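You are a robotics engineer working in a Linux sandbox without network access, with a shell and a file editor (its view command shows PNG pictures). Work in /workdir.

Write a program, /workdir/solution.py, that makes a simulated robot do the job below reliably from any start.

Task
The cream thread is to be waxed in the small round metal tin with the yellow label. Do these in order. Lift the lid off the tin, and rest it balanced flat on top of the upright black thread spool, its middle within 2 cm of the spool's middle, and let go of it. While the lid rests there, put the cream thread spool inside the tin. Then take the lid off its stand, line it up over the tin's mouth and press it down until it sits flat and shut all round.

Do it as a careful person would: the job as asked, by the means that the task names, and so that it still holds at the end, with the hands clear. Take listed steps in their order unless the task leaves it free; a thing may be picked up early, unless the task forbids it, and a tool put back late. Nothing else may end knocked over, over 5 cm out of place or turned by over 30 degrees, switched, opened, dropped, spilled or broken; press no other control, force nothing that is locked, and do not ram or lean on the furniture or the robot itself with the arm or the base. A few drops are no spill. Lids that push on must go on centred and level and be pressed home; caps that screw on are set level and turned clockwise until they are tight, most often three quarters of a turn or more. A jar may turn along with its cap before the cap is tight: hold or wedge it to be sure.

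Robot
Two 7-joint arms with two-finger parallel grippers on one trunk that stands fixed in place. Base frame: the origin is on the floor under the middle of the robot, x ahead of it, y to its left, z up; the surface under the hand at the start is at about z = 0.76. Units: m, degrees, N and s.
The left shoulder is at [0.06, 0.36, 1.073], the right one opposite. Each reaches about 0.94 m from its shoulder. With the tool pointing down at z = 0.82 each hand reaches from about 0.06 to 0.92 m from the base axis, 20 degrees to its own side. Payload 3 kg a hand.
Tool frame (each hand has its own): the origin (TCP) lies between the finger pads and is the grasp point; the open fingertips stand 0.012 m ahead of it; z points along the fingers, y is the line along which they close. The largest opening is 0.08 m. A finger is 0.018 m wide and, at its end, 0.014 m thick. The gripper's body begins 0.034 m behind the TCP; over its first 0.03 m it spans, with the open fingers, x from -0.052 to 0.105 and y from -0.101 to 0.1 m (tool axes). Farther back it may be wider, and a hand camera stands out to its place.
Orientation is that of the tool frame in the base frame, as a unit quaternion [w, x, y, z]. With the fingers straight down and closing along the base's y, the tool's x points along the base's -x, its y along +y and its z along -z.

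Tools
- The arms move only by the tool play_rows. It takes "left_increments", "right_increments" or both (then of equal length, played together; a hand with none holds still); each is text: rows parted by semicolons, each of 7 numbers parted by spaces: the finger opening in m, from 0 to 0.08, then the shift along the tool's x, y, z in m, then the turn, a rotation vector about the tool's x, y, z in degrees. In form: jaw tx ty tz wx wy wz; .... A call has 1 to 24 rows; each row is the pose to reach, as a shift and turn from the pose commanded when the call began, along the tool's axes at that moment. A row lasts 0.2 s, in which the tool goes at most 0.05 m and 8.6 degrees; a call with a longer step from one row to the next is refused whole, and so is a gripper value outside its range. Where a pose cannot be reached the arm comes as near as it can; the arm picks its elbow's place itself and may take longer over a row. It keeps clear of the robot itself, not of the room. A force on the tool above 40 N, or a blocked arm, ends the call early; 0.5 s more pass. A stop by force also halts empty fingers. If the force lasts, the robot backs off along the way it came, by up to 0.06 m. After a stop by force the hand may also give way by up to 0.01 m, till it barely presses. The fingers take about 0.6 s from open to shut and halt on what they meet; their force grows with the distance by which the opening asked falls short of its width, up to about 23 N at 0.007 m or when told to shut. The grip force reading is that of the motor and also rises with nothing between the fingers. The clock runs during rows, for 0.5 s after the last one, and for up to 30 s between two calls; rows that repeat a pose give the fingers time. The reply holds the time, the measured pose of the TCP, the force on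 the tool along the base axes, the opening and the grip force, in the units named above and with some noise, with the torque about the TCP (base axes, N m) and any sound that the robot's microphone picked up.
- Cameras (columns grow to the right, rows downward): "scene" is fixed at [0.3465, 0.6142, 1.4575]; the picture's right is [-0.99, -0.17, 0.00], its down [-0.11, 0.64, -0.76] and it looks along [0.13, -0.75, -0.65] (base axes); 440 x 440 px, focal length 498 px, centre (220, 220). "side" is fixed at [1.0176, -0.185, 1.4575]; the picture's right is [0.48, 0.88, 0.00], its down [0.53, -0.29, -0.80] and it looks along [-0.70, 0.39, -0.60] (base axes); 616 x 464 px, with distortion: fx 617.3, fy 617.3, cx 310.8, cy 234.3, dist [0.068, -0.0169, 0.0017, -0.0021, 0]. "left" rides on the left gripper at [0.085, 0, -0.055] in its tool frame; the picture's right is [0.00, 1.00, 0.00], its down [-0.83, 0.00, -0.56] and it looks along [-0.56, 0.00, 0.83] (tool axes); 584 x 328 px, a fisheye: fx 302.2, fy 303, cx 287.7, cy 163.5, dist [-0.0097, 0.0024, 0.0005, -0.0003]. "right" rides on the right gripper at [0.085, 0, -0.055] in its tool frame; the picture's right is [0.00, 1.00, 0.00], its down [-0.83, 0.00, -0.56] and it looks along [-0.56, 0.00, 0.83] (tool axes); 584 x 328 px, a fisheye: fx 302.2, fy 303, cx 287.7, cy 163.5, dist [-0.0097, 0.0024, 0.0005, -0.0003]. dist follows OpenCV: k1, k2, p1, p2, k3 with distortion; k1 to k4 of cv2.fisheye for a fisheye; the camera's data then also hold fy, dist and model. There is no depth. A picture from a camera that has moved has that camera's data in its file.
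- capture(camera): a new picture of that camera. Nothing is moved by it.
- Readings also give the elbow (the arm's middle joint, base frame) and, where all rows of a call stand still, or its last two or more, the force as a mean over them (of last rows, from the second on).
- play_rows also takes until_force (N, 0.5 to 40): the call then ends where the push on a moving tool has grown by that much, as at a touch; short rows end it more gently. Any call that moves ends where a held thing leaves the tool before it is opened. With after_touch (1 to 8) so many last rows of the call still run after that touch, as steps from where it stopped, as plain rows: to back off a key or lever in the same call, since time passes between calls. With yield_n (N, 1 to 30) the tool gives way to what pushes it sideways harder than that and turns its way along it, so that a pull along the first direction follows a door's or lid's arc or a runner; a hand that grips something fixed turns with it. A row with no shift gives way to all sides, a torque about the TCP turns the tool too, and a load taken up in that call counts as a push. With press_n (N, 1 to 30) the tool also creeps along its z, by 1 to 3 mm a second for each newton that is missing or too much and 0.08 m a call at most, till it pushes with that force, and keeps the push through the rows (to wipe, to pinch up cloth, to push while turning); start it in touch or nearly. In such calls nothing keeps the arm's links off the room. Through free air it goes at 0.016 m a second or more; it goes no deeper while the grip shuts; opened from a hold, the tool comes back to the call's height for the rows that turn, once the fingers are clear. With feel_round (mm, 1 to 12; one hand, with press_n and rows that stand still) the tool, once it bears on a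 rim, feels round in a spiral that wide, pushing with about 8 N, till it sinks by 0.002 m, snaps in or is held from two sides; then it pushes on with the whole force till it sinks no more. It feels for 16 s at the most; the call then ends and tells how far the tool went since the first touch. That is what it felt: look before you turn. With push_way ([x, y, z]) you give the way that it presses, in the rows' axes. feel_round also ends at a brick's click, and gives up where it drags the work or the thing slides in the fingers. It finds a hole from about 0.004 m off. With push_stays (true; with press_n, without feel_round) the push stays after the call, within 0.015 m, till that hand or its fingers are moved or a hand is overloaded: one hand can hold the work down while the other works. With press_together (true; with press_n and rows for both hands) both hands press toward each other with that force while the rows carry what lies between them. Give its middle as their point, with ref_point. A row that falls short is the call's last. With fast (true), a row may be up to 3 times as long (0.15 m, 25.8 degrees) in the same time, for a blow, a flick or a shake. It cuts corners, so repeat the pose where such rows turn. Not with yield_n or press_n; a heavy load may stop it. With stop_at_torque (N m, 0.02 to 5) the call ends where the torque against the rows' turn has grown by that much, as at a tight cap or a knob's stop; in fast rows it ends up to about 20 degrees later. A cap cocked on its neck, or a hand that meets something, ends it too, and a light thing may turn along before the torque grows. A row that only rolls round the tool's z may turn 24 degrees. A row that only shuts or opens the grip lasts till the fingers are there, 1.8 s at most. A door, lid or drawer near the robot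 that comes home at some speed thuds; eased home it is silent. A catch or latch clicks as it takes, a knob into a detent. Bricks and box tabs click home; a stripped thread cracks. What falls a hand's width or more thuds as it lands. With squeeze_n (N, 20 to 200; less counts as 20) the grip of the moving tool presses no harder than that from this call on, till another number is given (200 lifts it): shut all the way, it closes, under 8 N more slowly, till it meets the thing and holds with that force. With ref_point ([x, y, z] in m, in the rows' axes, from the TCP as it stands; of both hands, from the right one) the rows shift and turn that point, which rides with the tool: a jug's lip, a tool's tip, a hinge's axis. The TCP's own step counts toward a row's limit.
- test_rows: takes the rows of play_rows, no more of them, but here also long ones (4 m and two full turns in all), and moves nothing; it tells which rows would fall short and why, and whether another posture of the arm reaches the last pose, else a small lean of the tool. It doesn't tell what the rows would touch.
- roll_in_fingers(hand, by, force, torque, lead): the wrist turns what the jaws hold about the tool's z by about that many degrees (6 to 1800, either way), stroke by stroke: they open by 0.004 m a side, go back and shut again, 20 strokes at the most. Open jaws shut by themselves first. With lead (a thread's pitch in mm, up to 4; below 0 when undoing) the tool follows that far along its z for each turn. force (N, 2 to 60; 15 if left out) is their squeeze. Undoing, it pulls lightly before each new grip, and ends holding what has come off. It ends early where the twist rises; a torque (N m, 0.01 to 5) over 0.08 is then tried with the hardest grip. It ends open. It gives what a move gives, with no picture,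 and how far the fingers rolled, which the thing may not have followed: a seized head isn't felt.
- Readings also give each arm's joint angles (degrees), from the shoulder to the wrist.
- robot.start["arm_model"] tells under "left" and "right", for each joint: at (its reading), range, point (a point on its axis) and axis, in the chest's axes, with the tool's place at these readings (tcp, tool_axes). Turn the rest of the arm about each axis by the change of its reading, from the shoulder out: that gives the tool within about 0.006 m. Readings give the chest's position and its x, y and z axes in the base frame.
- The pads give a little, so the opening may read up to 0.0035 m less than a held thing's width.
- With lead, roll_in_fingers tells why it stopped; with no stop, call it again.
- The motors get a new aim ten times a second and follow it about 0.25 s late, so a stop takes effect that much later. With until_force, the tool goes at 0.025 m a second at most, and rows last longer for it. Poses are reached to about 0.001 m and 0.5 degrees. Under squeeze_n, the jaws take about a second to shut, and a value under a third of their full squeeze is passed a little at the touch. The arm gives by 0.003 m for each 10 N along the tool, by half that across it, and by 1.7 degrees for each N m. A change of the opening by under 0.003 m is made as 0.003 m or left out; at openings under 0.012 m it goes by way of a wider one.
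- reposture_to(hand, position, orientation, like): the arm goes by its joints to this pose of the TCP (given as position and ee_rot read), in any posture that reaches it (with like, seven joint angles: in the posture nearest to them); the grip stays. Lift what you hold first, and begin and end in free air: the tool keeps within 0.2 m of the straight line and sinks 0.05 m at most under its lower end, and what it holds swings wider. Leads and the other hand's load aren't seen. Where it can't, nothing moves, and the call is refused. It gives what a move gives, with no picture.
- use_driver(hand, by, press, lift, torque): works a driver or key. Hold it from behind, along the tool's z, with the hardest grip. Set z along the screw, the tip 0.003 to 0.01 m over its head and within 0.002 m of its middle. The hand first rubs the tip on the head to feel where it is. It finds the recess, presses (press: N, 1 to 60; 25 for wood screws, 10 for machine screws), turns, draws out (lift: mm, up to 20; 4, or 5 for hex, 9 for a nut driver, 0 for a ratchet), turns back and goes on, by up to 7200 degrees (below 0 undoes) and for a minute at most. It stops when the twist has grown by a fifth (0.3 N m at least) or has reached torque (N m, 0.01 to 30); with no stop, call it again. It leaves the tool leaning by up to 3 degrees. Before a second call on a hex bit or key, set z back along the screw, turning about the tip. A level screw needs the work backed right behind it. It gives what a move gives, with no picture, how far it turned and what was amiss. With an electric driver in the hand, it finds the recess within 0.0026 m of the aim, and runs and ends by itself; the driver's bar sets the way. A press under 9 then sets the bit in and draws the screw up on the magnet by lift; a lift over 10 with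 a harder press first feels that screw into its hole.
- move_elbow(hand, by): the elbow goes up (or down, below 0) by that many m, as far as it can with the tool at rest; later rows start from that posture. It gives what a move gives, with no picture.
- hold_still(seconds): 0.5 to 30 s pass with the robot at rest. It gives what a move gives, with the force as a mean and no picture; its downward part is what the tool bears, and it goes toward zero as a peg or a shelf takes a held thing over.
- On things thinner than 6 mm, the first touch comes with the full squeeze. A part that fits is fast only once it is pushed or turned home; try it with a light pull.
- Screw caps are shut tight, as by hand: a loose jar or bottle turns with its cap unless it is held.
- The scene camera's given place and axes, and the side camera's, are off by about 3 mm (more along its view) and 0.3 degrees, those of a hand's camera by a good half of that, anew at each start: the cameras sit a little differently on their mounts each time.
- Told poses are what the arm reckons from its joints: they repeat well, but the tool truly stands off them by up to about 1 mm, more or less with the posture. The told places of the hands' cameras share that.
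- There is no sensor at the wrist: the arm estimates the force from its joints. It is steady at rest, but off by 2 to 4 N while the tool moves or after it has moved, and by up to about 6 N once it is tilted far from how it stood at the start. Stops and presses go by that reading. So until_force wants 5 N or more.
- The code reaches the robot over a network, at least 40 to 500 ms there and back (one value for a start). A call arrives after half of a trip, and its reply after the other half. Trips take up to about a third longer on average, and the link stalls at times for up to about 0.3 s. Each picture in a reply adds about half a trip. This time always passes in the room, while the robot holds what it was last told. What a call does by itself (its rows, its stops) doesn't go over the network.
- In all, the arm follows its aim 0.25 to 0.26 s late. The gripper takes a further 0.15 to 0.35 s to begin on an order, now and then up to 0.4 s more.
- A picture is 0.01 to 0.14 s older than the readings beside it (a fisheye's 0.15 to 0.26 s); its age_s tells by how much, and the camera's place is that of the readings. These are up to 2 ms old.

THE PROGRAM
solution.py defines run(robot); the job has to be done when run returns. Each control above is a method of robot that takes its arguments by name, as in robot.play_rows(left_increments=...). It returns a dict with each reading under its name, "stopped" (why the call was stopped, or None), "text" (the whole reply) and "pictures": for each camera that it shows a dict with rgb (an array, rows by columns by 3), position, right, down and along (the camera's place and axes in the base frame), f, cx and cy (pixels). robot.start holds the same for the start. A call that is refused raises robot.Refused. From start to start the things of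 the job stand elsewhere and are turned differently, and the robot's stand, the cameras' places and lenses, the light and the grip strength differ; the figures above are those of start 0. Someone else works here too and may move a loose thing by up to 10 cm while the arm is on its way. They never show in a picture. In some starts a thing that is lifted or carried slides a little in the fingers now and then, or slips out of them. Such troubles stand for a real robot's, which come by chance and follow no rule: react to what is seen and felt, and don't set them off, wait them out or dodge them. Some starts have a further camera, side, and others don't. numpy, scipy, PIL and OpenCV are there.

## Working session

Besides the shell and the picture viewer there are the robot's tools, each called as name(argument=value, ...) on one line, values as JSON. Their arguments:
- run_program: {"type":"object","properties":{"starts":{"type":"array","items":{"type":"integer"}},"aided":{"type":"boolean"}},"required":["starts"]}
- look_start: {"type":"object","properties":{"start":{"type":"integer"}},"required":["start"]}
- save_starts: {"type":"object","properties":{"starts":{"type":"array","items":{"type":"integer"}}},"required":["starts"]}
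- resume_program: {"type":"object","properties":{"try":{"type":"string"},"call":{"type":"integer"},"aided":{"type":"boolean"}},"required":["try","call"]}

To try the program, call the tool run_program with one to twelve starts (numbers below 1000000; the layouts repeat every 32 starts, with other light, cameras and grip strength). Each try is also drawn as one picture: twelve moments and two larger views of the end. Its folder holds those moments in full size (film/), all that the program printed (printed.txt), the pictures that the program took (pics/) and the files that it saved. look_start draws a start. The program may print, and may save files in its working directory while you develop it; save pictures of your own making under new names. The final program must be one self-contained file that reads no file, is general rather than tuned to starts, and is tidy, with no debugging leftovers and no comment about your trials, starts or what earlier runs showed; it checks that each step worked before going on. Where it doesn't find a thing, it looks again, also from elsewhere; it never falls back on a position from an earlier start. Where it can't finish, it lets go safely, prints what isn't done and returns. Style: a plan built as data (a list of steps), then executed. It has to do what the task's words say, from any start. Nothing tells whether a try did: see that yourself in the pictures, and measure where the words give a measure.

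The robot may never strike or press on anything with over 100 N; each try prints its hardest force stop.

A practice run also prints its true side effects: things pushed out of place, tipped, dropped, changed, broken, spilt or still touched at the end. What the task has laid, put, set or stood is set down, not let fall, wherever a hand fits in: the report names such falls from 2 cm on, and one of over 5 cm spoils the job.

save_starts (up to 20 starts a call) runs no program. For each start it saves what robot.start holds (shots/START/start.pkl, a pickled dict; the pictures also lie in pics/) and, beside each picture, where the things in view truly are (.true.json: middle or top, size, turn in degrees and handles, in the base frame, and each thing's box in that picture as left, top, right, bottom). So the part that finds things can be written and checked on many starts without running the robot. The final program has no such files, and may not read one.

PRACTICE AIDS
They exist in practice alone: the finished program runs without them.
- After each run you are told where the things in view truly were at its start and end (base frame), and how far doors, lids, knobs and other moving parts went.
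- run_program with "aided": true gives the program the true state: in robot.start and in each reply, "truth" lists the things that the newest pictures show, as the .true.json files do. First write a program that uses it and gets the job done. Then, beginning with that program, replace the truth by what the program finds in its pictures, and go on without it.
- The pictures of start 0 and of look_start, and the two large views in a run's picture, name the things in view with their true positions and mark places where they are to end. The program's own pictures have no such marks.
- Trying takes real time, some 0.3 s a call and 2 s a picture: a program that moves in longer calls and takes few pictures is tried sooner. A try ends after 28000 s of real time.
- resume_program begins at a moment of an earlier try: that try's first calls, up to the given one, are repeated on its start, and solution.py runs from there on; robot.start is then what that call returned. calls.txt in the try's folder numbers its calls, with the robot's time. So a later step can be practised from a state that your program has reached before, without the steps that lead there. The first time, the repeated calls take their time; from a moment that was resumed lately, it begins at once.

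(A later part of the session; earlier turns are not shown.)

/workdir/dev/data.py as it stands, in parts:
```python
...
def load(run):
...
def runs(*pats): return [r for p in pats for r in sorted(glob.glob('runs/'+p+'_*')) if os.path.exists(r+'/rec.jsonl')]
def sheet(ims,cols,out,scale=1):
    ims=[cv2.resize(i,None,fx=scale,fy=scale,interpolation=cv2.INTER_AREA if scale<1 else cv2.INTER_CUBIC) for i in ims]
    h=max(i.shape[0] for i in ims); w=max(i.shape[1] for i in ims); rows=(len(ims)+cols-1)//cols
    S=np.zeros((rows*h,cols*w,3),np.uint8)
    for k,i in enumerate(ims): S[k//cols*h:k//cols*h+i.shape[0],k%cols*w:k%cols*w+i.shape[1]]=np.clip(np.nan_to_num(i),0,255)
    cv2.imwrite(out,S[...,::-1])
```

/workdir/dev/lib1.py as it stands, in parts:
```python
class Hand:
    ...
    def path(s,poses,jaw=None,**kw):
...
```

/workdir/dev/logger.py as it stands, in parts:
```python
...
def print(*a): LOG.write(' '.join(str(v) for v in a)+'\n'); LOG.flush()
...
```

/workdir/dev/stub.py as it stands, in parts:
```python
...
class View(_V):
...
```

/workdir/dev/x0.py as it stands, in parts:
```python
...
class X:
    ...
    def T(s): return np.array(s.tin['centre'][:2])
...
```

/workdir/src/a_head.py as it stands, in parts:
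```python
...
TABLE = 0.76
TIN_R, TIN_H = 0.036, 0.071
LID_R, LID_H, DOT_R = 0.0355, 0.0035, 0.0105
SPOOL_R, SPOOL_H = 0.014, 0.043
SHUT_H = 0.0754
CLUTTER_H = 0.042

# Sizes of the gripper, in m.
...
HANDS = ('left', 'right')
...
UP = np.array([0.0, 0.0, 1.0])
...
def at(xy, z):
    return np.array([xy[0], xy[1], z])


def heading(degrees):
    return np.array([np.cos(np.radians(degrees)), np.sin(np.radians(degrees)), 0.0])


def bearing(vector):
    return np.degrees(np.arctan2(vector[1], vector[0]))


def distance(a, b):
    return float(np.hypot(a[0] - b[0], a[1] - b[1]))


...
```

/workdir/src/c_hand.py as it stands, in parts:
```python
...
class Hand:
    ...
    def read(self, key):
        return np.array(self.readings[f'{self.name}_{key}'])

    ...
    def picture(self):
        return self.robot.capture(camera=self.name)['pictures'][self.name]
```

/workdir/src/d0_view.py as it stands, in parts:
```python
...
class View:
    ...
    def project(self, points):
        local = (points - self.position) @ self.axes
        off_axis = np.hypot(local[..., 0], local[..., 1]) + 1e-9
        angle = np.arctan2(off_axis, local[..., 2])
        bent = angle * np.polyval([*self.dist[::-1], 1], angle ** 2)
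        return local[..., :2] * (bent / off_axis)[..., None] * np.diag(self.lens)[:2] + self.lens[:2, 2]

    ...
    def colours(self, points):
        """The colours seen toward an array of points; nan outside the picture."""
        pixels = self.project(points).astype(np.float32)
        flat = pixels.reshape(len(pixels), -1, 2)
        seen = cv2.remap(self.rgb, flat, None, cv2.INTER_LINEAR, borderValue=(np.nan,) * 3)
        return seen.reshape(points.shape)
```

View /workdir/m.png

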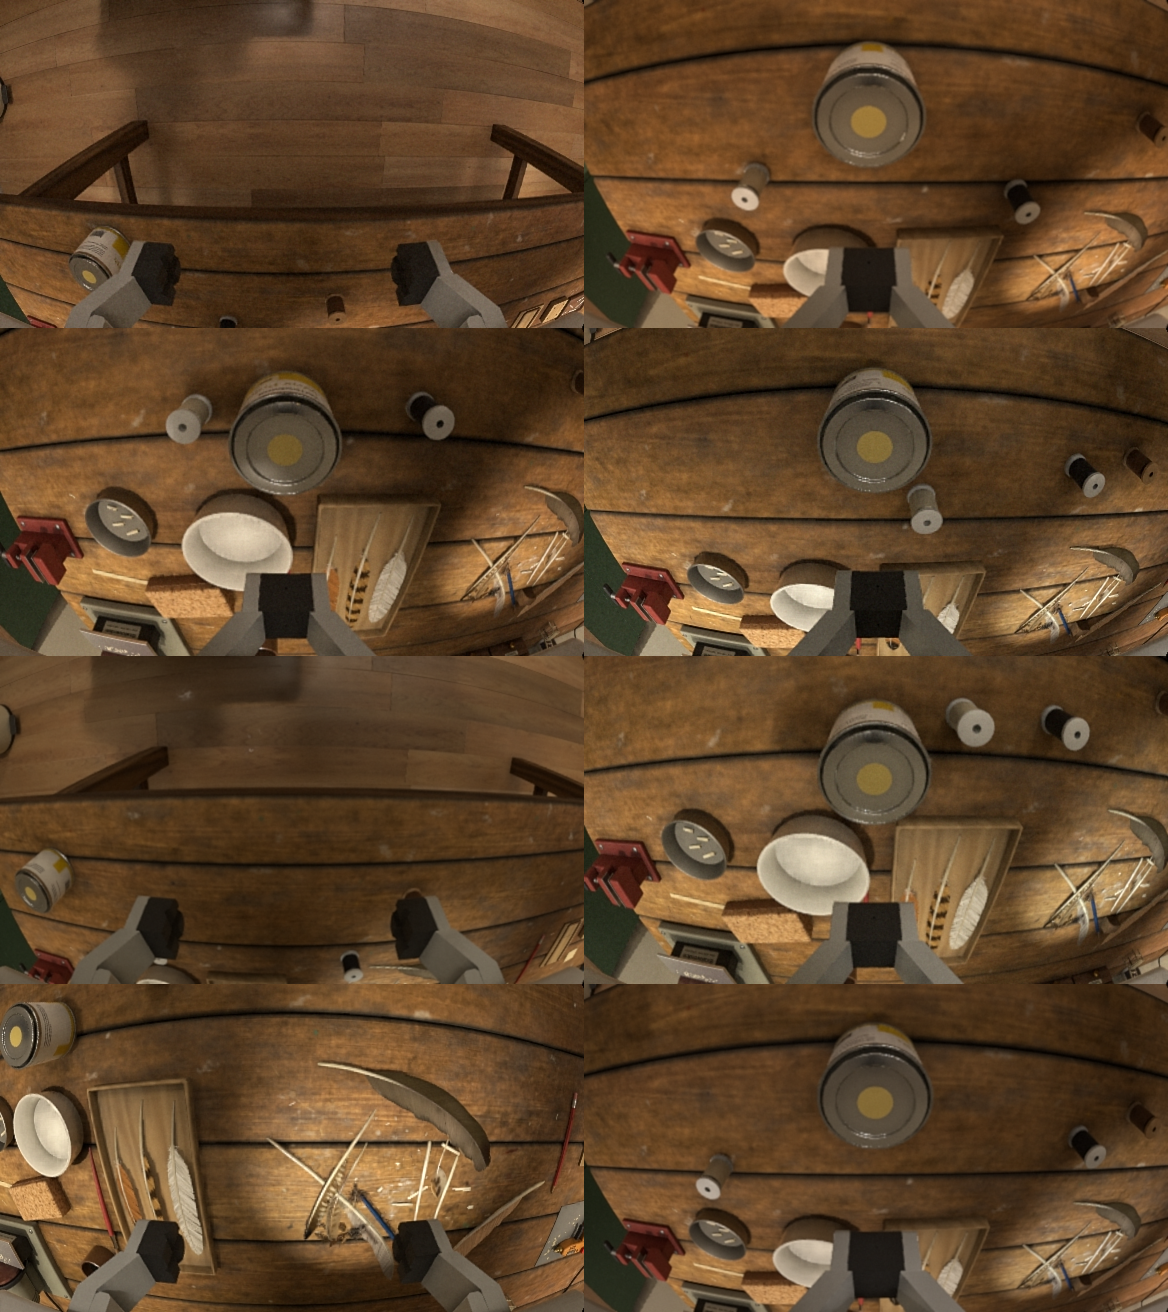

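```bash
cd /workdir && python - <<'E'
import sys; sys.path.insert(0,'dev'); from data import *
R=runs('023','024')
D=[load(r) for r in R]
ims=[]
for d in (D[0],D[1],D[3],D[4]):
    for t in ('rest_lid','load_tin','lay_lid'):
        ims.append([r for r in d if r['carry'] and r['tags'][-1]==t][0]['pic']['rgb'])
sheet(ims,3,'m.png',0.9)
ims=[]
for d in (D[2],D[5],D[6],D[7]):
    for k in range(3):
        ims.append([r for r in d if r['tags'][-1]=='loosen_lid'][k]['pic']['rgb'])
sheet(ims,3,'m2.png',0.8)
E
```

```text
(no output)
```

View /workdir/m.png

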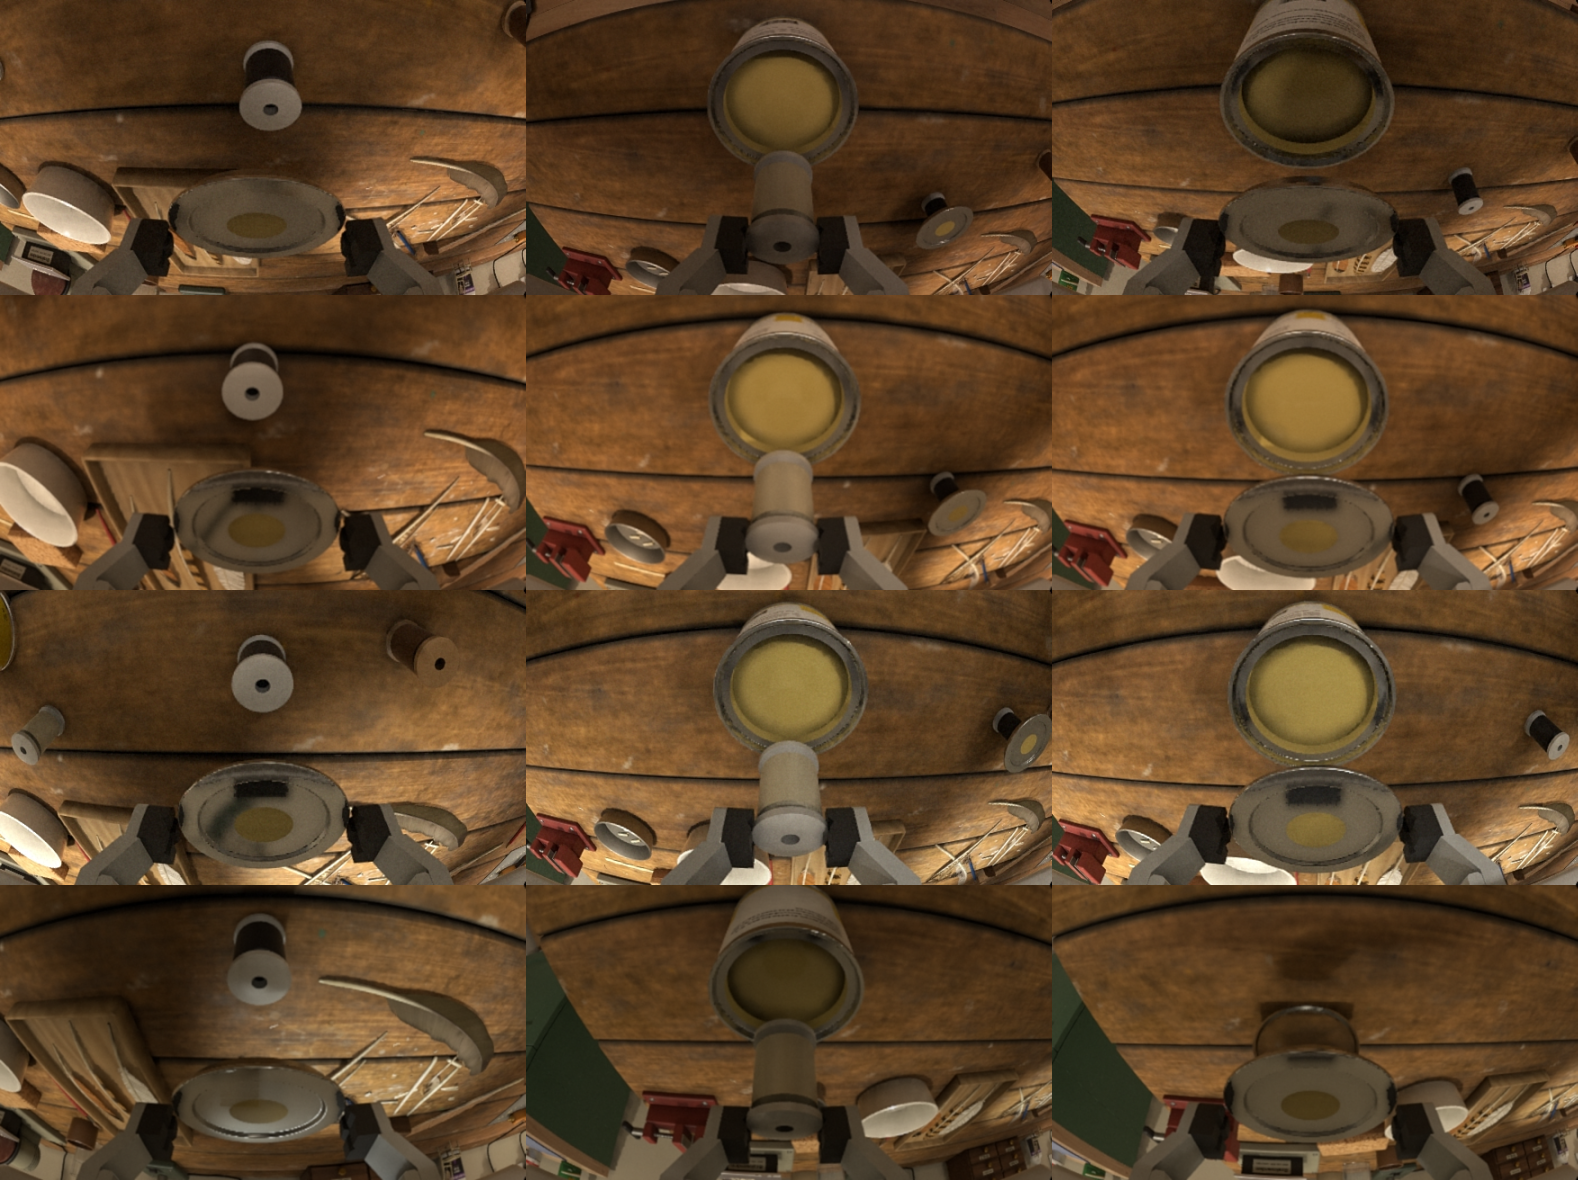

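View /workdir/m2.png

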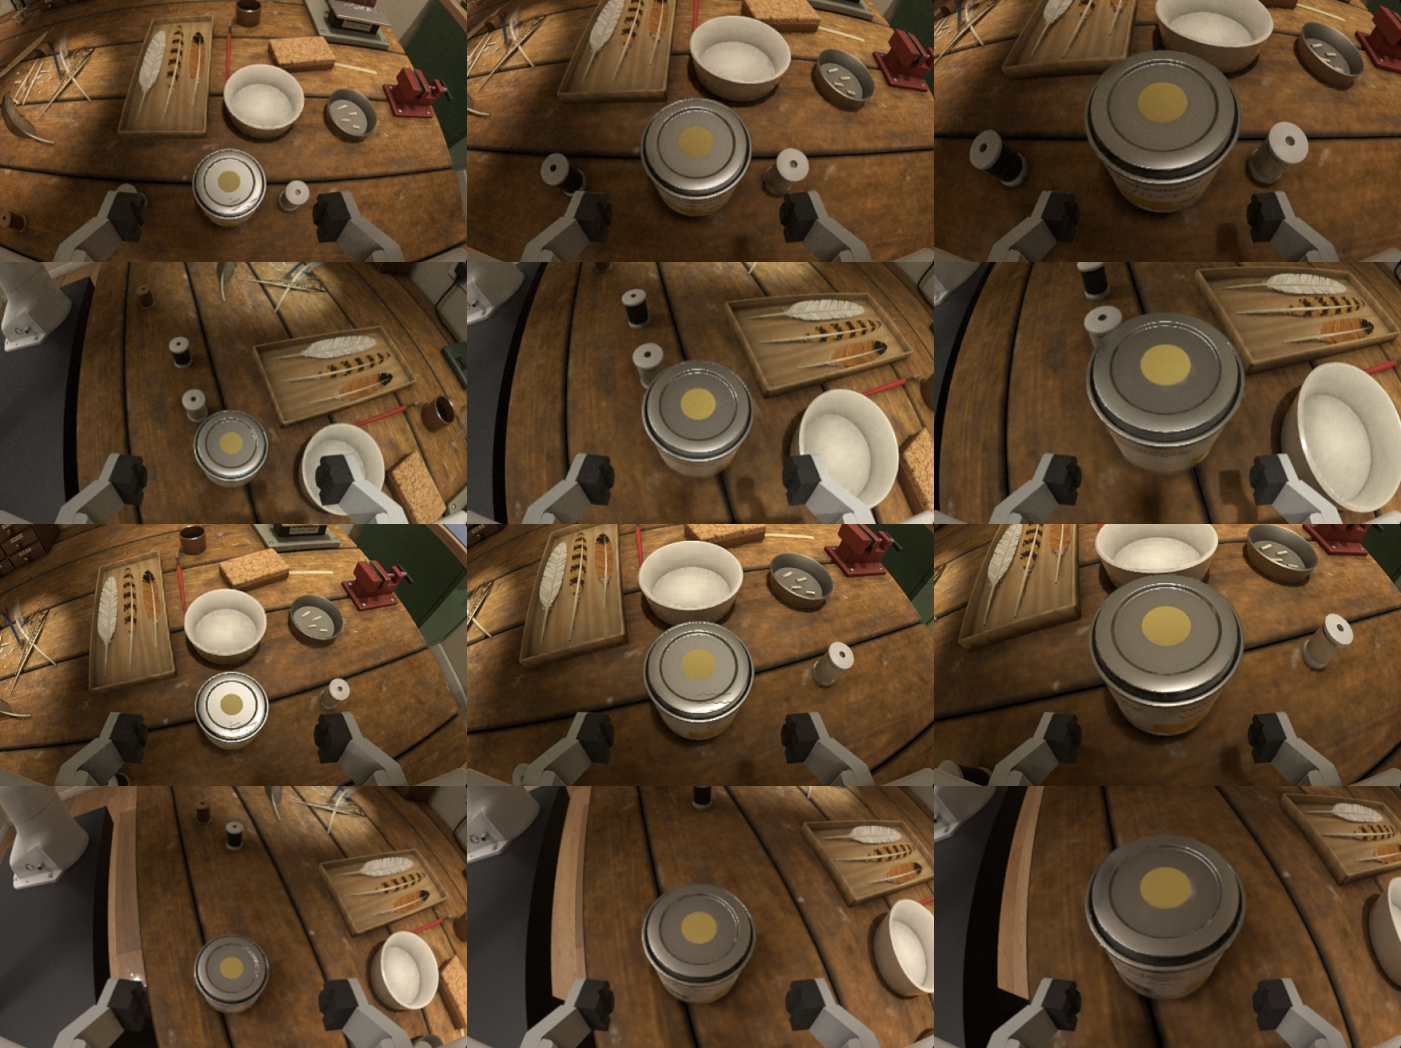

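```bash
cd /workdir && cat > dev/env.py <<'E'
import sys,time; sys.path.insert(0,'dev'); from data import *
def src(*names):
    return ''.join(open('src/'+n+'.py').read() for n in names)
np.set_printoptions(precision=3,suppress=True,linewidth=170)
def top(r,k):
    t=r['truth'].get(k)
    if t is None or t['tilt']>8: return None
    c=np.array(t['centre'],float); c[2]+={'tin':0.036,'lid':0.002}.get(k,0.022); return c
E
python - <<'E'
exec(open('dev/env.py').read()); exec(src('a_head','d0_view'))
D=[r for x in runs('023','024') for r in load(x)]
def crop(v,c,h=0.045,n=240):
    g=np.linspace(-h,h,n); X,Y=np.meshgrid(g,g,indexing='ij'); return v.colours(np.stack([c[0]+X,c[1]+Y,0*X+c[2]],-1))
ims=[]
for r in D:
    if r['carry'] and r['tags'][-1] in('lay_lid',) and top(r,'tin') is not None and len(ims)<24:
        v=View(r['pic']); t=top(r,'tin'); a=crop(v,t)*1.5
        ims+= [a,crop(v,top(r,'lid'))*1.5]
        w=np.log((a[...,0]+4)/(a[...,2]+4)); ims.append(np.dstack([w*200]*3))
sheet(ims,6,'m.png')
E
```

```text
(no output)
```

View /workdir/m.png

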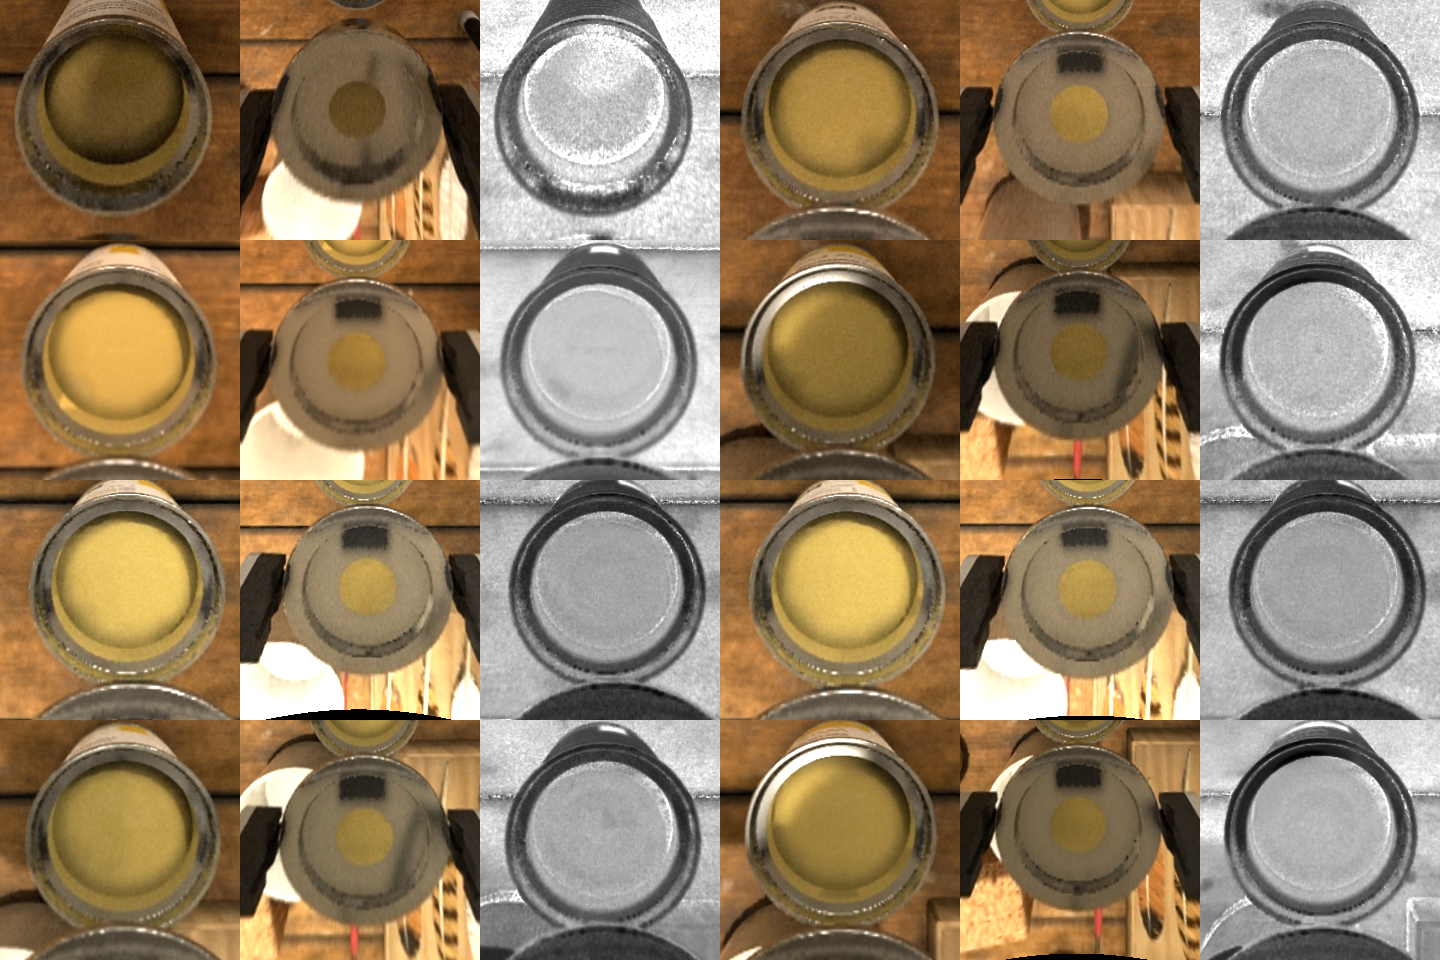

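```bash
cd /workdir && cat > dev/stat.py <<'E'
exec(open('dev/env.py').read()); exec(src('a_head','d0_view'))
import collections
def ring(c,r0,r1,n=24):
    a=np.linspace(0,2*np.pi,n,endpoint=False); return np.array([c+[r*np.cos(t),r*np.sin(t),0] for r in np.linspace(r0,r1,3) for t in a])
def feat(c): 
    c=np.nanmedian(c.reshape(-1,3),0)+3; return np.log([c[0]/c[2],c[0]/c[1],c.sum()/3])
for run in runs('023','024'):
  for hand in HANDS:
    S=collections.defaultdict(list)
    for r in load(run):
        if r['hand']!=hand: continue
        v=View(r['pic']); S['pic'].append(feat(v.rgb[:240]))
        def add(k,p):
            u=v.project(p.mean(0))
            if 30<u[0]<554 and 20<u[1]<235 or (r['carry'] and k[:3] in('dot','lid') and abs(u[0]-290)<30): S[k].append(feat(v.colours(p[:,None])))
        l=top(r,'lid'); t=top(r,'tin')
        if l is not None: add('dot',ring(l,0,0.006)); add('lid',ring(l,0.014,0.022))
        if t is not None and (l is None or distance(l,t)>0.06): add('wax',ring(t,0,0.015)); add('rim',ring(t,0.031,0.034))
        for k in ('black','cream','brown'):
            s=top(r,k)
            if s is None or (l is not None and distance(l,s)<0.05) or (t is not None and distance(t,s)<0.05): continue
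            add('fl_'+k[:2],ring(s,0.006,0.011)); u=at(v.position-s,0); u/=np.linalg.norm(u); 
            add('th_'+k[:2],np.array([s+0.012*u-d*UP for d in np.linspace(0.015,0.032,6)]))
    if len(S['pic'])>3: print(run[5:],hand); 
    else: continue
    print('  '+' | '.join('%s W%.2f-%.2f H%.2f-%.2f L%.1f-%.1f'%(k,*np.array([np.nanmin(a,0),np.nanmax(a,0)]).T.ravel()) for k,a in S.items()))
E
python dev/stat.py 2>/dev/null
```

```text
023_start19 left
  pic W0.79-1.05 H0.33-0.41 L3.9-4.3 | dot W0.91-1.13 H0.20-0.30 L3.9-4.7 | lid W0.44-0.53 H0.16-0.22 L4.1-4.4 | th_bl W0.50-0.74 H0.23-0.42 L2.3-2.8 | fl_cr W0.22-0.28 H0.10-0.12 L4.8-5.0 | th_cr W0.50-0.68 H0.20-0.27 L3.9-4.4 | fl_br W0.85-0.93 H0.36-0.37 L4.2-4.6 | th_br W1.25-1.45 H0.56-0.64 L3.0-3.2 | fl_bl W0.28-0.31 H0.12-0.15 L4.7-4.9
023_start19 right
  pic W0.79-1.09 H0.35-0.44 L3.9-4.3 | dot W0.91-0.93 H0.26-0.27 L4.6-4.7 | lid W0.35-0.41 H0.17-0.20 L4.2-4.5 | fl_bl W0.32-0.32 H0.15-0.15 L4.8-4.8 | th_bl W0.68-0.75 H0.45-0.47 L2.2-2.5 | th_br W1.55-1.55 H0.68-0.68 L3.0-3.0 | fl_cr W0.28-0.34 H0.14-0.17 L4.5-4.9 | th_cr W0.54-0.60 H0.24-0.25 L4.2-4.3 | wax W1.00-1.00 H0.27-0.27 L4.4-4.4 | rim W0.48-0.48 H0.20-0.20 L3.9-3.9
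023_start3 left
  pic W0.97-1.10 H0.36-0.44 L4.0-4.3 | dot W0.98-1.13 H0.25-0.31 L4.1-4.8 | lid W0.48-0.55 H0.19-0.22 L4.2-4.5 | fl_cr W0.29-0.38 H0.12-0.16 L4.8-5.3 | th_cr W0.56-0.78 H0.22-0.31 L4.2-4.6 | fl_br W1.03-1.03 H0.42-0.42 L4.2-4.2 | th_br W1.41-1.49 H0.65-0.69 L2.9-3.0 | fl_bl W0.44-0.47 H0.18-0.19 L4.4-4.6 | th_bl W0.71-1.01 H0.35-0.47 L2.2-2.7 | wax W1.01-1.01 H0.26-0.26 L4.7-4.7 | rim W0.51-0.51 H0.19-0.19 L4.3-4.3
024_start0 left
  pic W0.79-1.07 H0.27-0.40 L3.7-4.4 | th_bl W0.61-0.89 H0.30-0.43 L1.9-2.6 | th_cr W0.48-0.90 H0.17-0.32 L3.6-4.5 | fl_br W0.93-0.94 H0.36-0.38 L4.0-4.2 | th_br W1.31-1.62 H0.62-0.67 L2.7-2.9 | dot W0.76-1.04 H0.18-0.26 L3.9-4.7 | lid W0.20-0.50 H0.08-0.18 L3.9-5.1 | fl_bl W0.31-0.37 H0.12-0.14 L4.3-4.5 | fl_cr W0.21-0.28 H0.08-0.11 L4.6-5.1 | wax W0.70-1.03 H0.17-0.25 L4.1-4.8 | rim W0.41-0.60 H0.14-0.21 L4.0-4.3
024_start10 left
  pic W0.77-0.93 H0.29-0.38 L4.2-4.4 | dot W0.85-0.95 H0.21-0.24 L4.3-4.9 | lid W0.38-0.40 H0.15-0.17 L4.3-4.5 | fl_bl W0.25-0.25 H0.12-0.12 L4.9-4.9 | th_bl W0.58-0.58 H0.31-0.31 L3.1-3.1 | fl_cr W0.22-0.28 H0.10-0.12 L4.7-5.1 | th_cr W0.43-0.50 H0.17-0.18 L4.1-4.6 | fl_br W0.87-0.87 H0.35-0.36 L4.3-4.3 | th_br W1.03-1.07 H0.47-0.48 L3.4-3.4 | wax W0.85-0.85 H0.22-0.22 L4.8-4.8 | rim W0.49-0.49 H0.20-0.20 L4.4-4.4
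024_start10 right
  pic W0.75-0.99 H0.30-0.36 L3.9-4.4 | dot W0.81-0.92 H0.16-0.21 L4.2-4.8 | lid W0.32-0.46 H0.10-0.19 L4.2-4.6 | fl_bl W0.23-0.26 H0.08-0.11 L4.7-5.0 | th_bl W0.50-0.76 H0.22-0.39 L2.4-3.0 | fl_cr W0.20-0.27 H0.07-0.10 L4.8-5.0 | th_cr W0.39-0.54 H0.13-0.17 L4.1-4.7 | th_br W1.12-1.47 H0.47-0.59 L3.0-3.3 | fl_br W0.84-0.86 H0.33-0.33 L4.3-4.4 | wax W0.84-0.84 H0.17-0.17 L4.8-4.8 | rim W0.41-0.41 H0.12-0.12 L4.2-4.2
024_start15 left
  pic W0.72-1.01 H0.25-0.37 L3.8-4.3 | fl_bl W0.23-0.23 H0.08-0.08 L4.8-4.8 | th_bl W0.58-0.58 H0.23-0.23 L2.6-2.6 | fl_cr W0.21-0.40 H0.07-0.13 L4.3-5.2 | th_cr W0.52-0.71 H0.17-0.23 L3.8-4.4 | fl_br W0.88-0.88 H0.34-0.34 L4.3-4.3 | th_br W1.46-1.46 H0.56-0.56 L3.0-3.0 | dot W0.52-1.05 H0.13-0.24 L4.0-4.7 | lid W0.14-0.48 H0.05-0.15 L4.2-4.9 | wax W0.98-0.98 H0.23-0.23 L3.9-3.9 | rim W0.53-0.53 H0.15-0.15 L3.9-3.9
024_start15 right
  pic W0.86-1.01 H0.30-0.35 L4.0-4.3 | dot W0.85-0.94 H0.18-0.21 L4.4-4.7 | lid W0.31-0.48 H0.09-0.14 L4.1-4.7 | fl_cr W0.24-0.24 H0.07-0.07 L5.0-5.0 | th_cr W0.66-0.67 H0.21-0.22 L4.1-4.1
024_start18 right
  pic W0.73-0.93 H0.26-0.34 L4.0-4.3 | dot W0.77-0.91 H0.14-0.21 L4.3-4.9 | lid W0.22-0.40 H0.07-0.13 L4.1-4.7 | fl_bl W0.22-0.24 H0.07-0.09 L4.7-4.9 | th_bl W0.65-0.94 H0.24-0.43 L2.3-2.6 | fl_cr W0.21-0.23 H0.07-0.09 L4.7-4.9 | th_cr W0.27-0.61 H0.10-0.20 L3.8-4.5 | fl_br W0.84-0.87 H0.32-0.33 L4.1-4.2 | th_br W1.24-1.45 H0.51-0.61 L2.8-3.0 | wax W0.83-0.87 H0.15-0.19 L4.5-4.8 | rim W0.36-0.43 H0.11-0.12 L4.1-4.3
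024_start5 left
  pic W0.81-0.98 H0.28-0.37 L4.1-4.4 | dot W0.69-0.96 H0.15-0.23 L4.2-5.0 | lid W0.16-0.47 H0.04-0.16 L4.1-5.4 | fl_bl W0.25-0.28 H0.09-0.10 L4.7-4.9 | th_bl W0.62-0.93 H0.24-0.43 L2.4-2.9 | fl_br W0.85-0.91 H0.33-0.35 L4.2-4.4 | th_br W1.30-1.39 H0.50-0.60 L3.0-3.3 | fl_cr W0.18-0.32 H0.06-0.12 L4.6-5.3 | th_cr W0.50-0.68 H0.17-0.24 L4.1-4.4 | wax W0.84-0.91 H0.17-0.20 L4.5-5.0 | rim W0.37-0.49 H0.13-0.17 L4.3-4.6
024_start8 right
  pic W0.67-1.02 H0.32-0.38 L3.9-4.2 | dot W0.82-0.95 H0.20-0.25 L4.2-4.7 | lid W0.28-0.46 H0.12-0.16 L4.2-4.5 | fl_bl W0.27-0.28 H0.11-0.13 L4.6-4.7 | th_bl W0.62-0.76 H0.29-0.38 L2.3-2.6 | fl_cr W0.17-0.25 H0.07-0.11 L4.8-5.2 | th_cr W0.45-0.65 H0.17-0.26 L4.2-4.5 | th_br W1.17-1.39 H0.54-0.59 L2.8-3.0 | fl_br W0.88-0.91 H0.35-0.36 L4.1-4.2 | wax W0.90-0.90 H0.21-0.21 L4.6-4.6 | rim W0.46-0.46 H0.19-0.19 L4.2-4.2
```

```bash
cd /workdir && cat > src/d0_view.py <<'E'

# ---------------------------------------------------------------- seeing

WARMTH, YELLOW, LIGHT = np.eye(3)


class View:
    """A picture from a hand camera, with the geometry to read it in the base frame.

    Colours are kept as three logarithmic tones, so that their differences hold in any light:
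    warmth (wood and wax against metal), yellow, and light.
    """

    def __init__(self, picture, mount=None):
        red, green, blue = cv2.split(np.log(cv2.GaussianBlur(np.float32(picture['rgb']), (0, 0), 0.6) + 3))
        self.image = np.dstack([red - blue, 2 * green - red - blue, (red + green + blue) / 3])
        self.wood = np.median(self.image.reshape(-1, 3), axis=0)
        self.lens = np.array([[picture['f'], 0, picture['cx']], [0, picture['fy'], picture['cy']], [0, 0, 1]])
        self.dist = np.array(picture['dist'], float)
        self.told = np.array(picture['position']), np.array([picture[key] for key in ('right', 'down', 'along')]).T
        self.remount(np.zeros(6) if mount is None else mount)

    def remount(self, mount):
        """Corrects the told place of the camera by a shift and a turn, both in its own axes."""
        position, axes = self.told
        self.position, self.axes = position + axes @ mount[:3], axes @ Rotation.from_rotvec(mount[3:]).as_matrix()

    def project(self, points):
        local = (points - self.position) @ self.axes
        off_axis = np.hypot(local[..., 0], local[..., 1]) + 1e-9
        angle = np.arctan2(off_axis, local[..., 2])
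        bent = angle * np.polyval([*self.dist[::-1], 1], angle ** 2)
        return local[..., :2] * (bent / off_axis)[..., None] * np.diag(self.lens)[:2] + self.lens[:2, 2]

    def on_level(self, point, z):
        """Where the line of sight through the point meets the level z."""
        return self.position + (point - self.position) * (z - self.position[2]) / (point[2] - self.position[2])

    def shows(self, points):
        pixels = self.project(points)
        return np.all((pixels >= 0) & (pixels <= np.array(self.image.shape[1::-1]) - 1), axis=-1)

    def tones(self, points):
        """The tones seen toward a table of points; those of the wood outside the picture."""
        pixels = np.float32(self.project(points))
        return cv2.remap(self.image, pixels, None, cv2.INTER_LINEAR, borderValue=self.wood.tolist())
E
cat > src/d_see.py <<'E'


GRID = 0.0015
SPOKES = np.array([heading(degrees) for degrees in range(0, 360, 6)])


def ring(centre, inner, outer, steps=5):
    return centre + SPOKES[:, None] * np.linspace(inner, outer, steps)[None, :, None]


def middling(tones):
    return np.median(tones.reshape(-1, 3), axis=0)


def around(chart, inner, outer):
    """The mean of a chart over a ring around each of its points."""
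    offsets = GRID * np.arange(-int(outer / GRID), int(outer / GRID) + 1)
    radii = np.hypot(*np.meshgrid(offsets, offsets))
    kernel = np.float32((radii >= inner) & (radii <= outer))
    return cv2.filter2D(np.float32(chart), -1, kernel / kernel.sum())


def chart(view, z):
    """The bench at the level z as if seen from straight above: a grid of points and their tones."""
    reach = min(0.5, 2.2 * (view.position[2] - z))
    spans = [np.arange(max(low, middle - reach), min(high, middle + reach), GRID)
             for (low, high), middle in zip(BENCH, view.position)]
    points = np.stack(np.meshgrid(*spans, [z], indexing='ij'), axis=-1)[:, :, 0]
    return points, view.tones(points)


def peaks(points, score, least, count):
    found = (score > least) & (score == cv2.dilate(score, np.ones((15, 15))))
    return points[found][np.argsort(-score[found])[:count]]


def edge(view, centre, radius, reach, tone, step):
    """Points of a round edge where the tone falls outward by at least `step`, sought within `reach` of the radius."""
    width = 8
    pitch = max(0.0002, 0.0008 * np.linalg.norm(centre - view.position))
    count = int(reach / pitch) + width
    points = ring(centre, radius - count * pitch, radius + count * pitch, 2 * count + 1)
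    kernel = np.sign(np.arange(width, -width - 1, -1))[None] * np.hanning(2 * width + 3)[1:-1]
    fall = cv2.filter2D(view.tones(points) @ tone, -1, 2 * kernel / np.abs(kernel).sum())[:, width:-width]
    best = points[np.arange(len(points)), fall.argmax(1) + width]
    return best, (fall.max(1) > step) & view.shows(best)


def fit_circle(points, radii, centre, slack):
    """Centre and scale of the circles of these radii that most points lie on, and how many points do."""
    def misses(guess):
        return np.r_[np.hypot(*(points[:, :2] - guess[:2]).T) - guess[2] * radii, 1e-5 * (guess[2] - 1)]

    guess = np.r_[centre[:2], 1.0]
    for scale in (3 * slack, 0.7 * slack):
        guess = least_squares(misses, guess, loss='cauchy', f_scale=scale, x_scale=[1, 1, 50]).x
    return at(guess, centre[2]), guess[2], np.sum(np.abs(misses(guess)[:-1]) < slack)


def blur_at(view, point):
    """How far an edge that is seen at this point may be off."""
    return 0.0003 + 0.003 * np.linalg.norm(point - view.position)


def measure_dot(view, centre):
    """The middle of the lid's yellow dot near this point, its height told by its size; or None."""
    for reach in (0.006, 0.005, 0.002):
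        points, sharp = edge(view, centre, DOT_R, reach, WARMTH + YELLOW, 0.15)
        centre, scale, count = fit_circle(points[sharp], DOT_R, centre, blur_at(view, centre))
        if not 0.5 < scale < 2:
            return None
        centre = view.position + (centre - view.position) / scale
    dot, metal = middling(view.tones(ring(centre, 0, 0.007))), view.tones(ring(centre, 0.014, 0.028))
    DBG.append(('dot',centre,count,(dot - middling(metal))[:2],np.mean(metal @ WARMTH < dot @ WARMTH - 0.2)))
    if count < 40 or np.mean(metal @ WARMTH < dot @ WARMTH - 0.2) < 0.75 or (dot - middling(metal)) @ YELLOW < 0.12:
        return None
    return centre


def measure_mouth(view, centre):
    """The middle of the open tin's mouth near this point, from the near lip and the far rim; or None."""
    near = SPOKES @ heading(bearing(view.position - centre))
    for reach in (0.005, 0.0025):
        lip, on_lip = edge(view, centre, MOUTH_R, reach, WARMTH, 0.12)
        rim, on_rim = edge(view, centre, TIN_R, reach, -WARMTH, 0.1)
        lip, rim = lip[on_lip & (near > -0.1)], rim[on_rim & (near < 0.4)]
        radii = np.repeat([MOUTH_R, TIN_R], [len(lip), len(rim)])
        centre, scale, count = fit_circle(np.vstack([lip, rim]), radii, centre, blur_at(view, centre))
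    wax, metal = middling(view.tones(ring(centre, 0.012, 0.024))), middling(view.tones(ring(centre, 0.031, 0.034)))
    DBG.append(('mouth',centre,count,scale,(wax-metal)[:2],wax[1]-view.wood[1],np.median(np.hypot(*(lip-centre)[:,:2].T)) if len(lip) else 0,np.median(np.hypot(*(rim-centre)[:,:2].T)) if len(rim) else 0))
    if count < 36 or abs(scale - 1) > 0.06 or (wax - metal) @ WARMTH < 0.2 or (wax - metal) @ YELLOW < 0.1:
        return None
    return centre


def measure_spool(view, centre):
    """The thread's colour and the middle of the top of an upright spool near this point; or None."""
    flange = middling(view.tones(ring(centre, 0.006, 0.011)))
    pale = (view.wood - flange) @ WARMTH > 0.25
    count=scale=0
    if pale:
        for reach in (0.004, 0.002):
            points, sharp = edge(view, centre, SPOOL_R, reach, LIGHT - WARMTH, 0.12)
            centre, scale, count = fit_circle(points[sharp], SPOOL_R, centre, blur_at(view, centre))
    toward = bearing(view.position - centre)
    side = np.array([[centre + 0.012 * heading(toward + turn) - depth * UP for turn in (-35, -15, 0, 15, 35)]
                     for depth in np.linspace(0.02, 0.032, 5)])
    thread = middling(view.tones(side)) - flange
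    hole = np.percentile(view.tones(ring(centre, 0, 0.002)) @ LIGHT,20) - flange @ LIGHT
    DBG.append(('spool',centre,pale,count,scale,thread,hole,flange-view.wood))
    if pale and (count < 36 or abs(scale - 1) > 0.12):
        return None
    if distance(view.position, centre) < 0.25 * (view.position[2] - centre[2]) or not view.shows(side).all():
        return None
    if not pale:
        return ('brown', centre) if thread @ LIGHT < -0.7 and thread @ WARMTH > 0.15 else None
    if thread @ LIGHT < -1.3:
        return 'black', centre
    return ('cream', centre) if thread @ LIGHT > -1.1 and thread @ WARMTH < 0.6 else None

DBG=[]
def find_things(view, table):
    """The middles of the tops of the things of the job that the picture shows, by name."""
    things = {}
    points, tones = chart(view, table + SPOOL_H)
    light, warmth = tones @ LIGHT, np.clip(tones @ WARMTH, 0.0, view.wood @ WARMTH)
    flange = around(light, 0.005, 0.011)
    spread = np.sqrt(np.maximum(around(light ** 2, 0.005, 0.011) - flange ** 2, 0))
    holes = np.minimum(flange - around(light, 0, 0.002), 0.6) - 2 * spread
    pale = around(warmth, 0.017, 0.022) - around(warmth, 0.005, 0.011)
    for point in peaks(points, holes + np.maximum(pale, 0), 0.15, 8):
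        name, centre = measure_spool(view, point) or (None, None)
        if name:
            things.setdefault(name, centre)

    for point in peaks(points, around(warmth, 0, 0.007) - around(warmth, 0.016, 0.026), 0.2, 4):
        dot = measure_dot(view, point)
        if dot is not None:
            things['dot']=dot
            level = min(table + np.array([LID_H, SPOOL_H + LID_H, SHUT_H]), key=lambda z: abs(z - dot[2]))
            if abs(level - dot[2]) < 0.025:
                things['lid'] = view.on_level(dot, level)
                if level > table + TIN_H:
                    things['tin'] = at(things['lid'], table + TIN_H)
            break

    points, tones = chart(view, table + TIN_H)
    waxy = tones @ (WARMTH + YELLOW)
    for point in peaks(points, around(waxy, 0.012, 0.025) - around(waxy, 0.030, 0.035), 0.3, 3):
        mouth = measure_mouth(view, point)
        if mouth is not None:
            things['tin'] = mouth
            break
    return things
E
python - <<'E'
import re
s=open('/workdir/src/a_head.py').read()
s=s.replace("TIN_R, TIN_H = 0.036, 0.071","TIN_R, TIN_H, MOUTH_R = 0.036, 0.071, 0.028").replace("CLUTTER_H = 0.042\n","BENCH = ((0.1, 1.05), (-0.55, 0.6))\n")
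open('/workdir/src/a_head.py','w').write(s)
E
cat > dev/evalsee.py <<'E'
exec(open('dev/env.py').read()); exec(src('a_head','d0_view','d_see'))
import collections
def check(D,verbose=True):
    E=collections.defaultdict(list); T=[]; bad=[]
    for r in D:
        v=View(r['pic'],None if r.get('mount') is None else np.array(r['mount'])); DBG.clear(); t=time.time(); f=find_things(v,0.76); T.append(time.time()-t)
        l=top(r,'lid'); tin=top(r,'tin')
        for k in ('lid','tin','black','cream','brown'):
            p=top(r,k); vis=False
            if p is not None:
                u=v.project(p); vis=25<u[0]<559 and 25<u[1]<235 and distance(p,v.position)<0.45
                if k=='black' and l is not None and distance(l,p)<0.04: vis=False
                if k=='cream' and tin is not None and distance(tin,p)<0.03: vis=False
                if r['carry'] and k in('lid','cream') and distance(p,r['pos'])<0.02: vis=False
            if k in f:
                if p is None or distance(p,f[k])>0.012 or abs(p[2]-f[k][2])>0.01: bad.append((r,'FALSE '+k,f[k],p,list(DBG)))
                else: E[k].append(f[k]-p)
            elif vis: bad.append((r,'miss '+k,None,p,list(DBG)))
    print('time',np.mean(T),np.max(T))
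    for k,e in E.items(): e=np.array(e)*1000; print(k,len(e),'mean',e.mean(0),'sd',e.std(0),'max',np.abs(e).max(0))
    print(collections.Counter(b[1] for b in bad))
    return bad
def show(bad,n=12,cols=3):
    ims=[]
    for r,what,f,p,dbg in bad[:n]:
        v=View(r['pic']); im=r['pic']['rgb'].copy(); q=f if f is not None else p
        u=v.project(q); cv2.circle(im,(int(u[0]),int(u[1])),25,(0,255,0),1); cv2.putText(im,'%d %s'%(len(ims),what),(5,15),0,0.5,(0,255,0)); print(len(ims),r['file'],what,q,[d for d in dbg if distance(d[1],q)<0.02]); ims.append(im)
    if ims: sheet(ims,cols,'m.png',0.85)
if __name__=='__main__':
    D=[r for x in runs(*sys.argv[1].split(',')) for r in load(x)]
    bad=check(D); pat=sys.argv[2] if len(sys.argv)>2 else ''
    show([b for b in bad if pat in b[1]])
E
OMP_NUM_THREADS=1 python dev/evalsee.py 023,024 FALSE
```

```text
time 0.13861056187706536 0.21818232536315918
brown 56 mean [-0.396  0.665  0.   ] sd [1.71  2.732 0.   ] max [4.5  7.56 0.  ]
black 106 mean [-1.645 -1.392  0.   ] sd [1.803 2.526 0.   ] max [6.607 7.49  0.   ]
cream 105 mean [-1.591  0.181  0.   ] sd [1.871 2.141 0.   ] max [5.687 6.857 0.   ]
lid 158 mean [-1.303  0.213 -0.337] sd [1.646 1.725 0.84 ] max [6.37  4.755 1.6  ]
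tin 150 mean [-1.377  0.618 -0.   ] sd [1.847 2.203 0.   ] max [7.586 9.493 0.   ]
Counter({'miss tin': 12, 'miss lid': 9, 'FALSE cream': 8, 'FALSE lid': 7, 'FALSE brown': 6, 'miss cream': 5, 'FALSE tin': 4, 'FALSE black': 3, 'miss black': 1})
0 runs/023_start19/pics/008_left.png FALSE lid [ 0.667 -0.03   0.806] [('dot', array([ 0.671, -0.035,  0.801]), np.int64(44), array([2.468, 2.076], dtype=float32), np.float64(1.0))]
1 runs/023_start19/pics/122_right.png FALSE brown [ 0.944 -0.004  0.803] [('spool', array([ 0.944, -0.004,  0.803]), np.False_, 0, 0, array([ 0.217,  0.028, -0.903], dtype=float32), np.float64(-0.6799745559692383), array([-0.215, -0.02 ,  0.568], dtype=float32))]
2 runs/023_start19/pics/130_right.png FALSE cream [ 0.911 -0.24   0.803] [('spool', array([ 0.911, -0.24 ,  0.803]), np.True_, np.int64(42), np.float64(1.059467413832501), array([ 0.508,  0.073, -0.408], dtype=float32), np.float64(-0.19332895278930629), array([-0.652, -0.148,  0.712], dtype=float32))]
3 runs/023_start19/pics/193_left.png FALSE black [ 0.926 -0.234  0.803] [('spool', array([ 0.926, -0.234,  0.803]), np.True_, np.int64(41), np.float64(0.9216543972102781), array([ 0.195, -0.003, -1.68 ], dtype=float32), np.float64(-0.4429695129394533), array([-0.599, -0.089,  0.792], dtype=float32)), ('spool', array([ 0.939, -0.229,  0.803]), np.True_, np.int64(24), np.float64(0.9373378065730072), array([ 0.303,  0.033, -1.071], dtype=float32), np.float64(-0.2738563060760497), array([-0.536, -0.078,  0.226], dtype=float32))]
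4 runs/023_start3/pics/018_left.png FALSE brown [0.465 0.196 0.803] [('spool', array([0.465, 0.196, 0.803]), np.False_, 0, 0, array([ 0.157,  0.063, -1.022], dtype=float32), np.float64(-0.579409122467041), array([-0.144, -0.069,  0.383], dtype=float32))]
5 runs/024_start0/pics/022_left.png FALSE brown [0.391 0.346 0.803] [('spool', array([0.391, 0.346, 0.803]), np.False_, 0, 0, array([ 0.602,  0.065, -1.458], dtype=float32), np.float64(-1.0023951530456543), array([-0.02 , -0.016,  0.006], dtype=float32))]
6 runs/024_start0/pics/033_left.png FALSE cream [0.661 0.39  0.803] [('spool', array([0.661, 0.39 , 0.803]), np.True_, np.int64(39), np.float64(0.8996139527368074), array([ 0.422,  0.121, -0.184], dtype=float32), np.float64(-0.41935501098632777), array([-0.426, -0.098,  0.843], dtype=float32))]
7 runs/024_start0/pics/035_left.png FALSE black [ 0.457 -0.057  0.803] [('spool', array([ 0.457, -0.057,  0.803]), np.True_, np.int64(60), np.float64(1.0290812731149184), array([ 0.611,  0.161, -1.445], dtype=float32), np.float64(-0.7781611442565914), array([-0.696, -0.15 ,  0.93 ], dtype=float32))]
8 runs/024_start0/pics/037_left.png FALSE black [ 0.457 -0.056  0.803] [('spool', array([ 0.457, -0.056,  0.803]), np.True_, np.int64(60), np.float64(1.020105308387535), array([ 0.467,  0.145, -1.371], dtype=float32), np.float64(-0.9728070259094235), array([-0.698, -0.149,  1.001], dtype=float32))]
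9 runs/024_start10/pics/103_right.png FALSE lid [0.346 0.138 0.835] [('dot', array([0.348, 0.145, 0.827]), np.int64(46), array([0.539, 0.394], dtype=float32), np.float64(1.0))]
10 runs/024_start10/pics/103_right.png FALSE tin [0.346 0.138 0.831] [('dot', array([0.348, 0.145, 0.827]), np.int64(46), array([0.539, 0.394], dtype=float32), np.float64(1.0))]
11 runs/024_start10/pics/137_right.png FALSE cream [ 0.47  -0.229  0.803] [('spool', array([ 0.47 , -0.229,  0.803]), np.True_, np.int64(40), np.float64(1.1090966859290368), array([ 0.576,  0.099, -0.3  ], dtype=float32), np.float64(-0.2624851226806637), array([-0.595, -0.101,  0.661], dtype=float32))]
```

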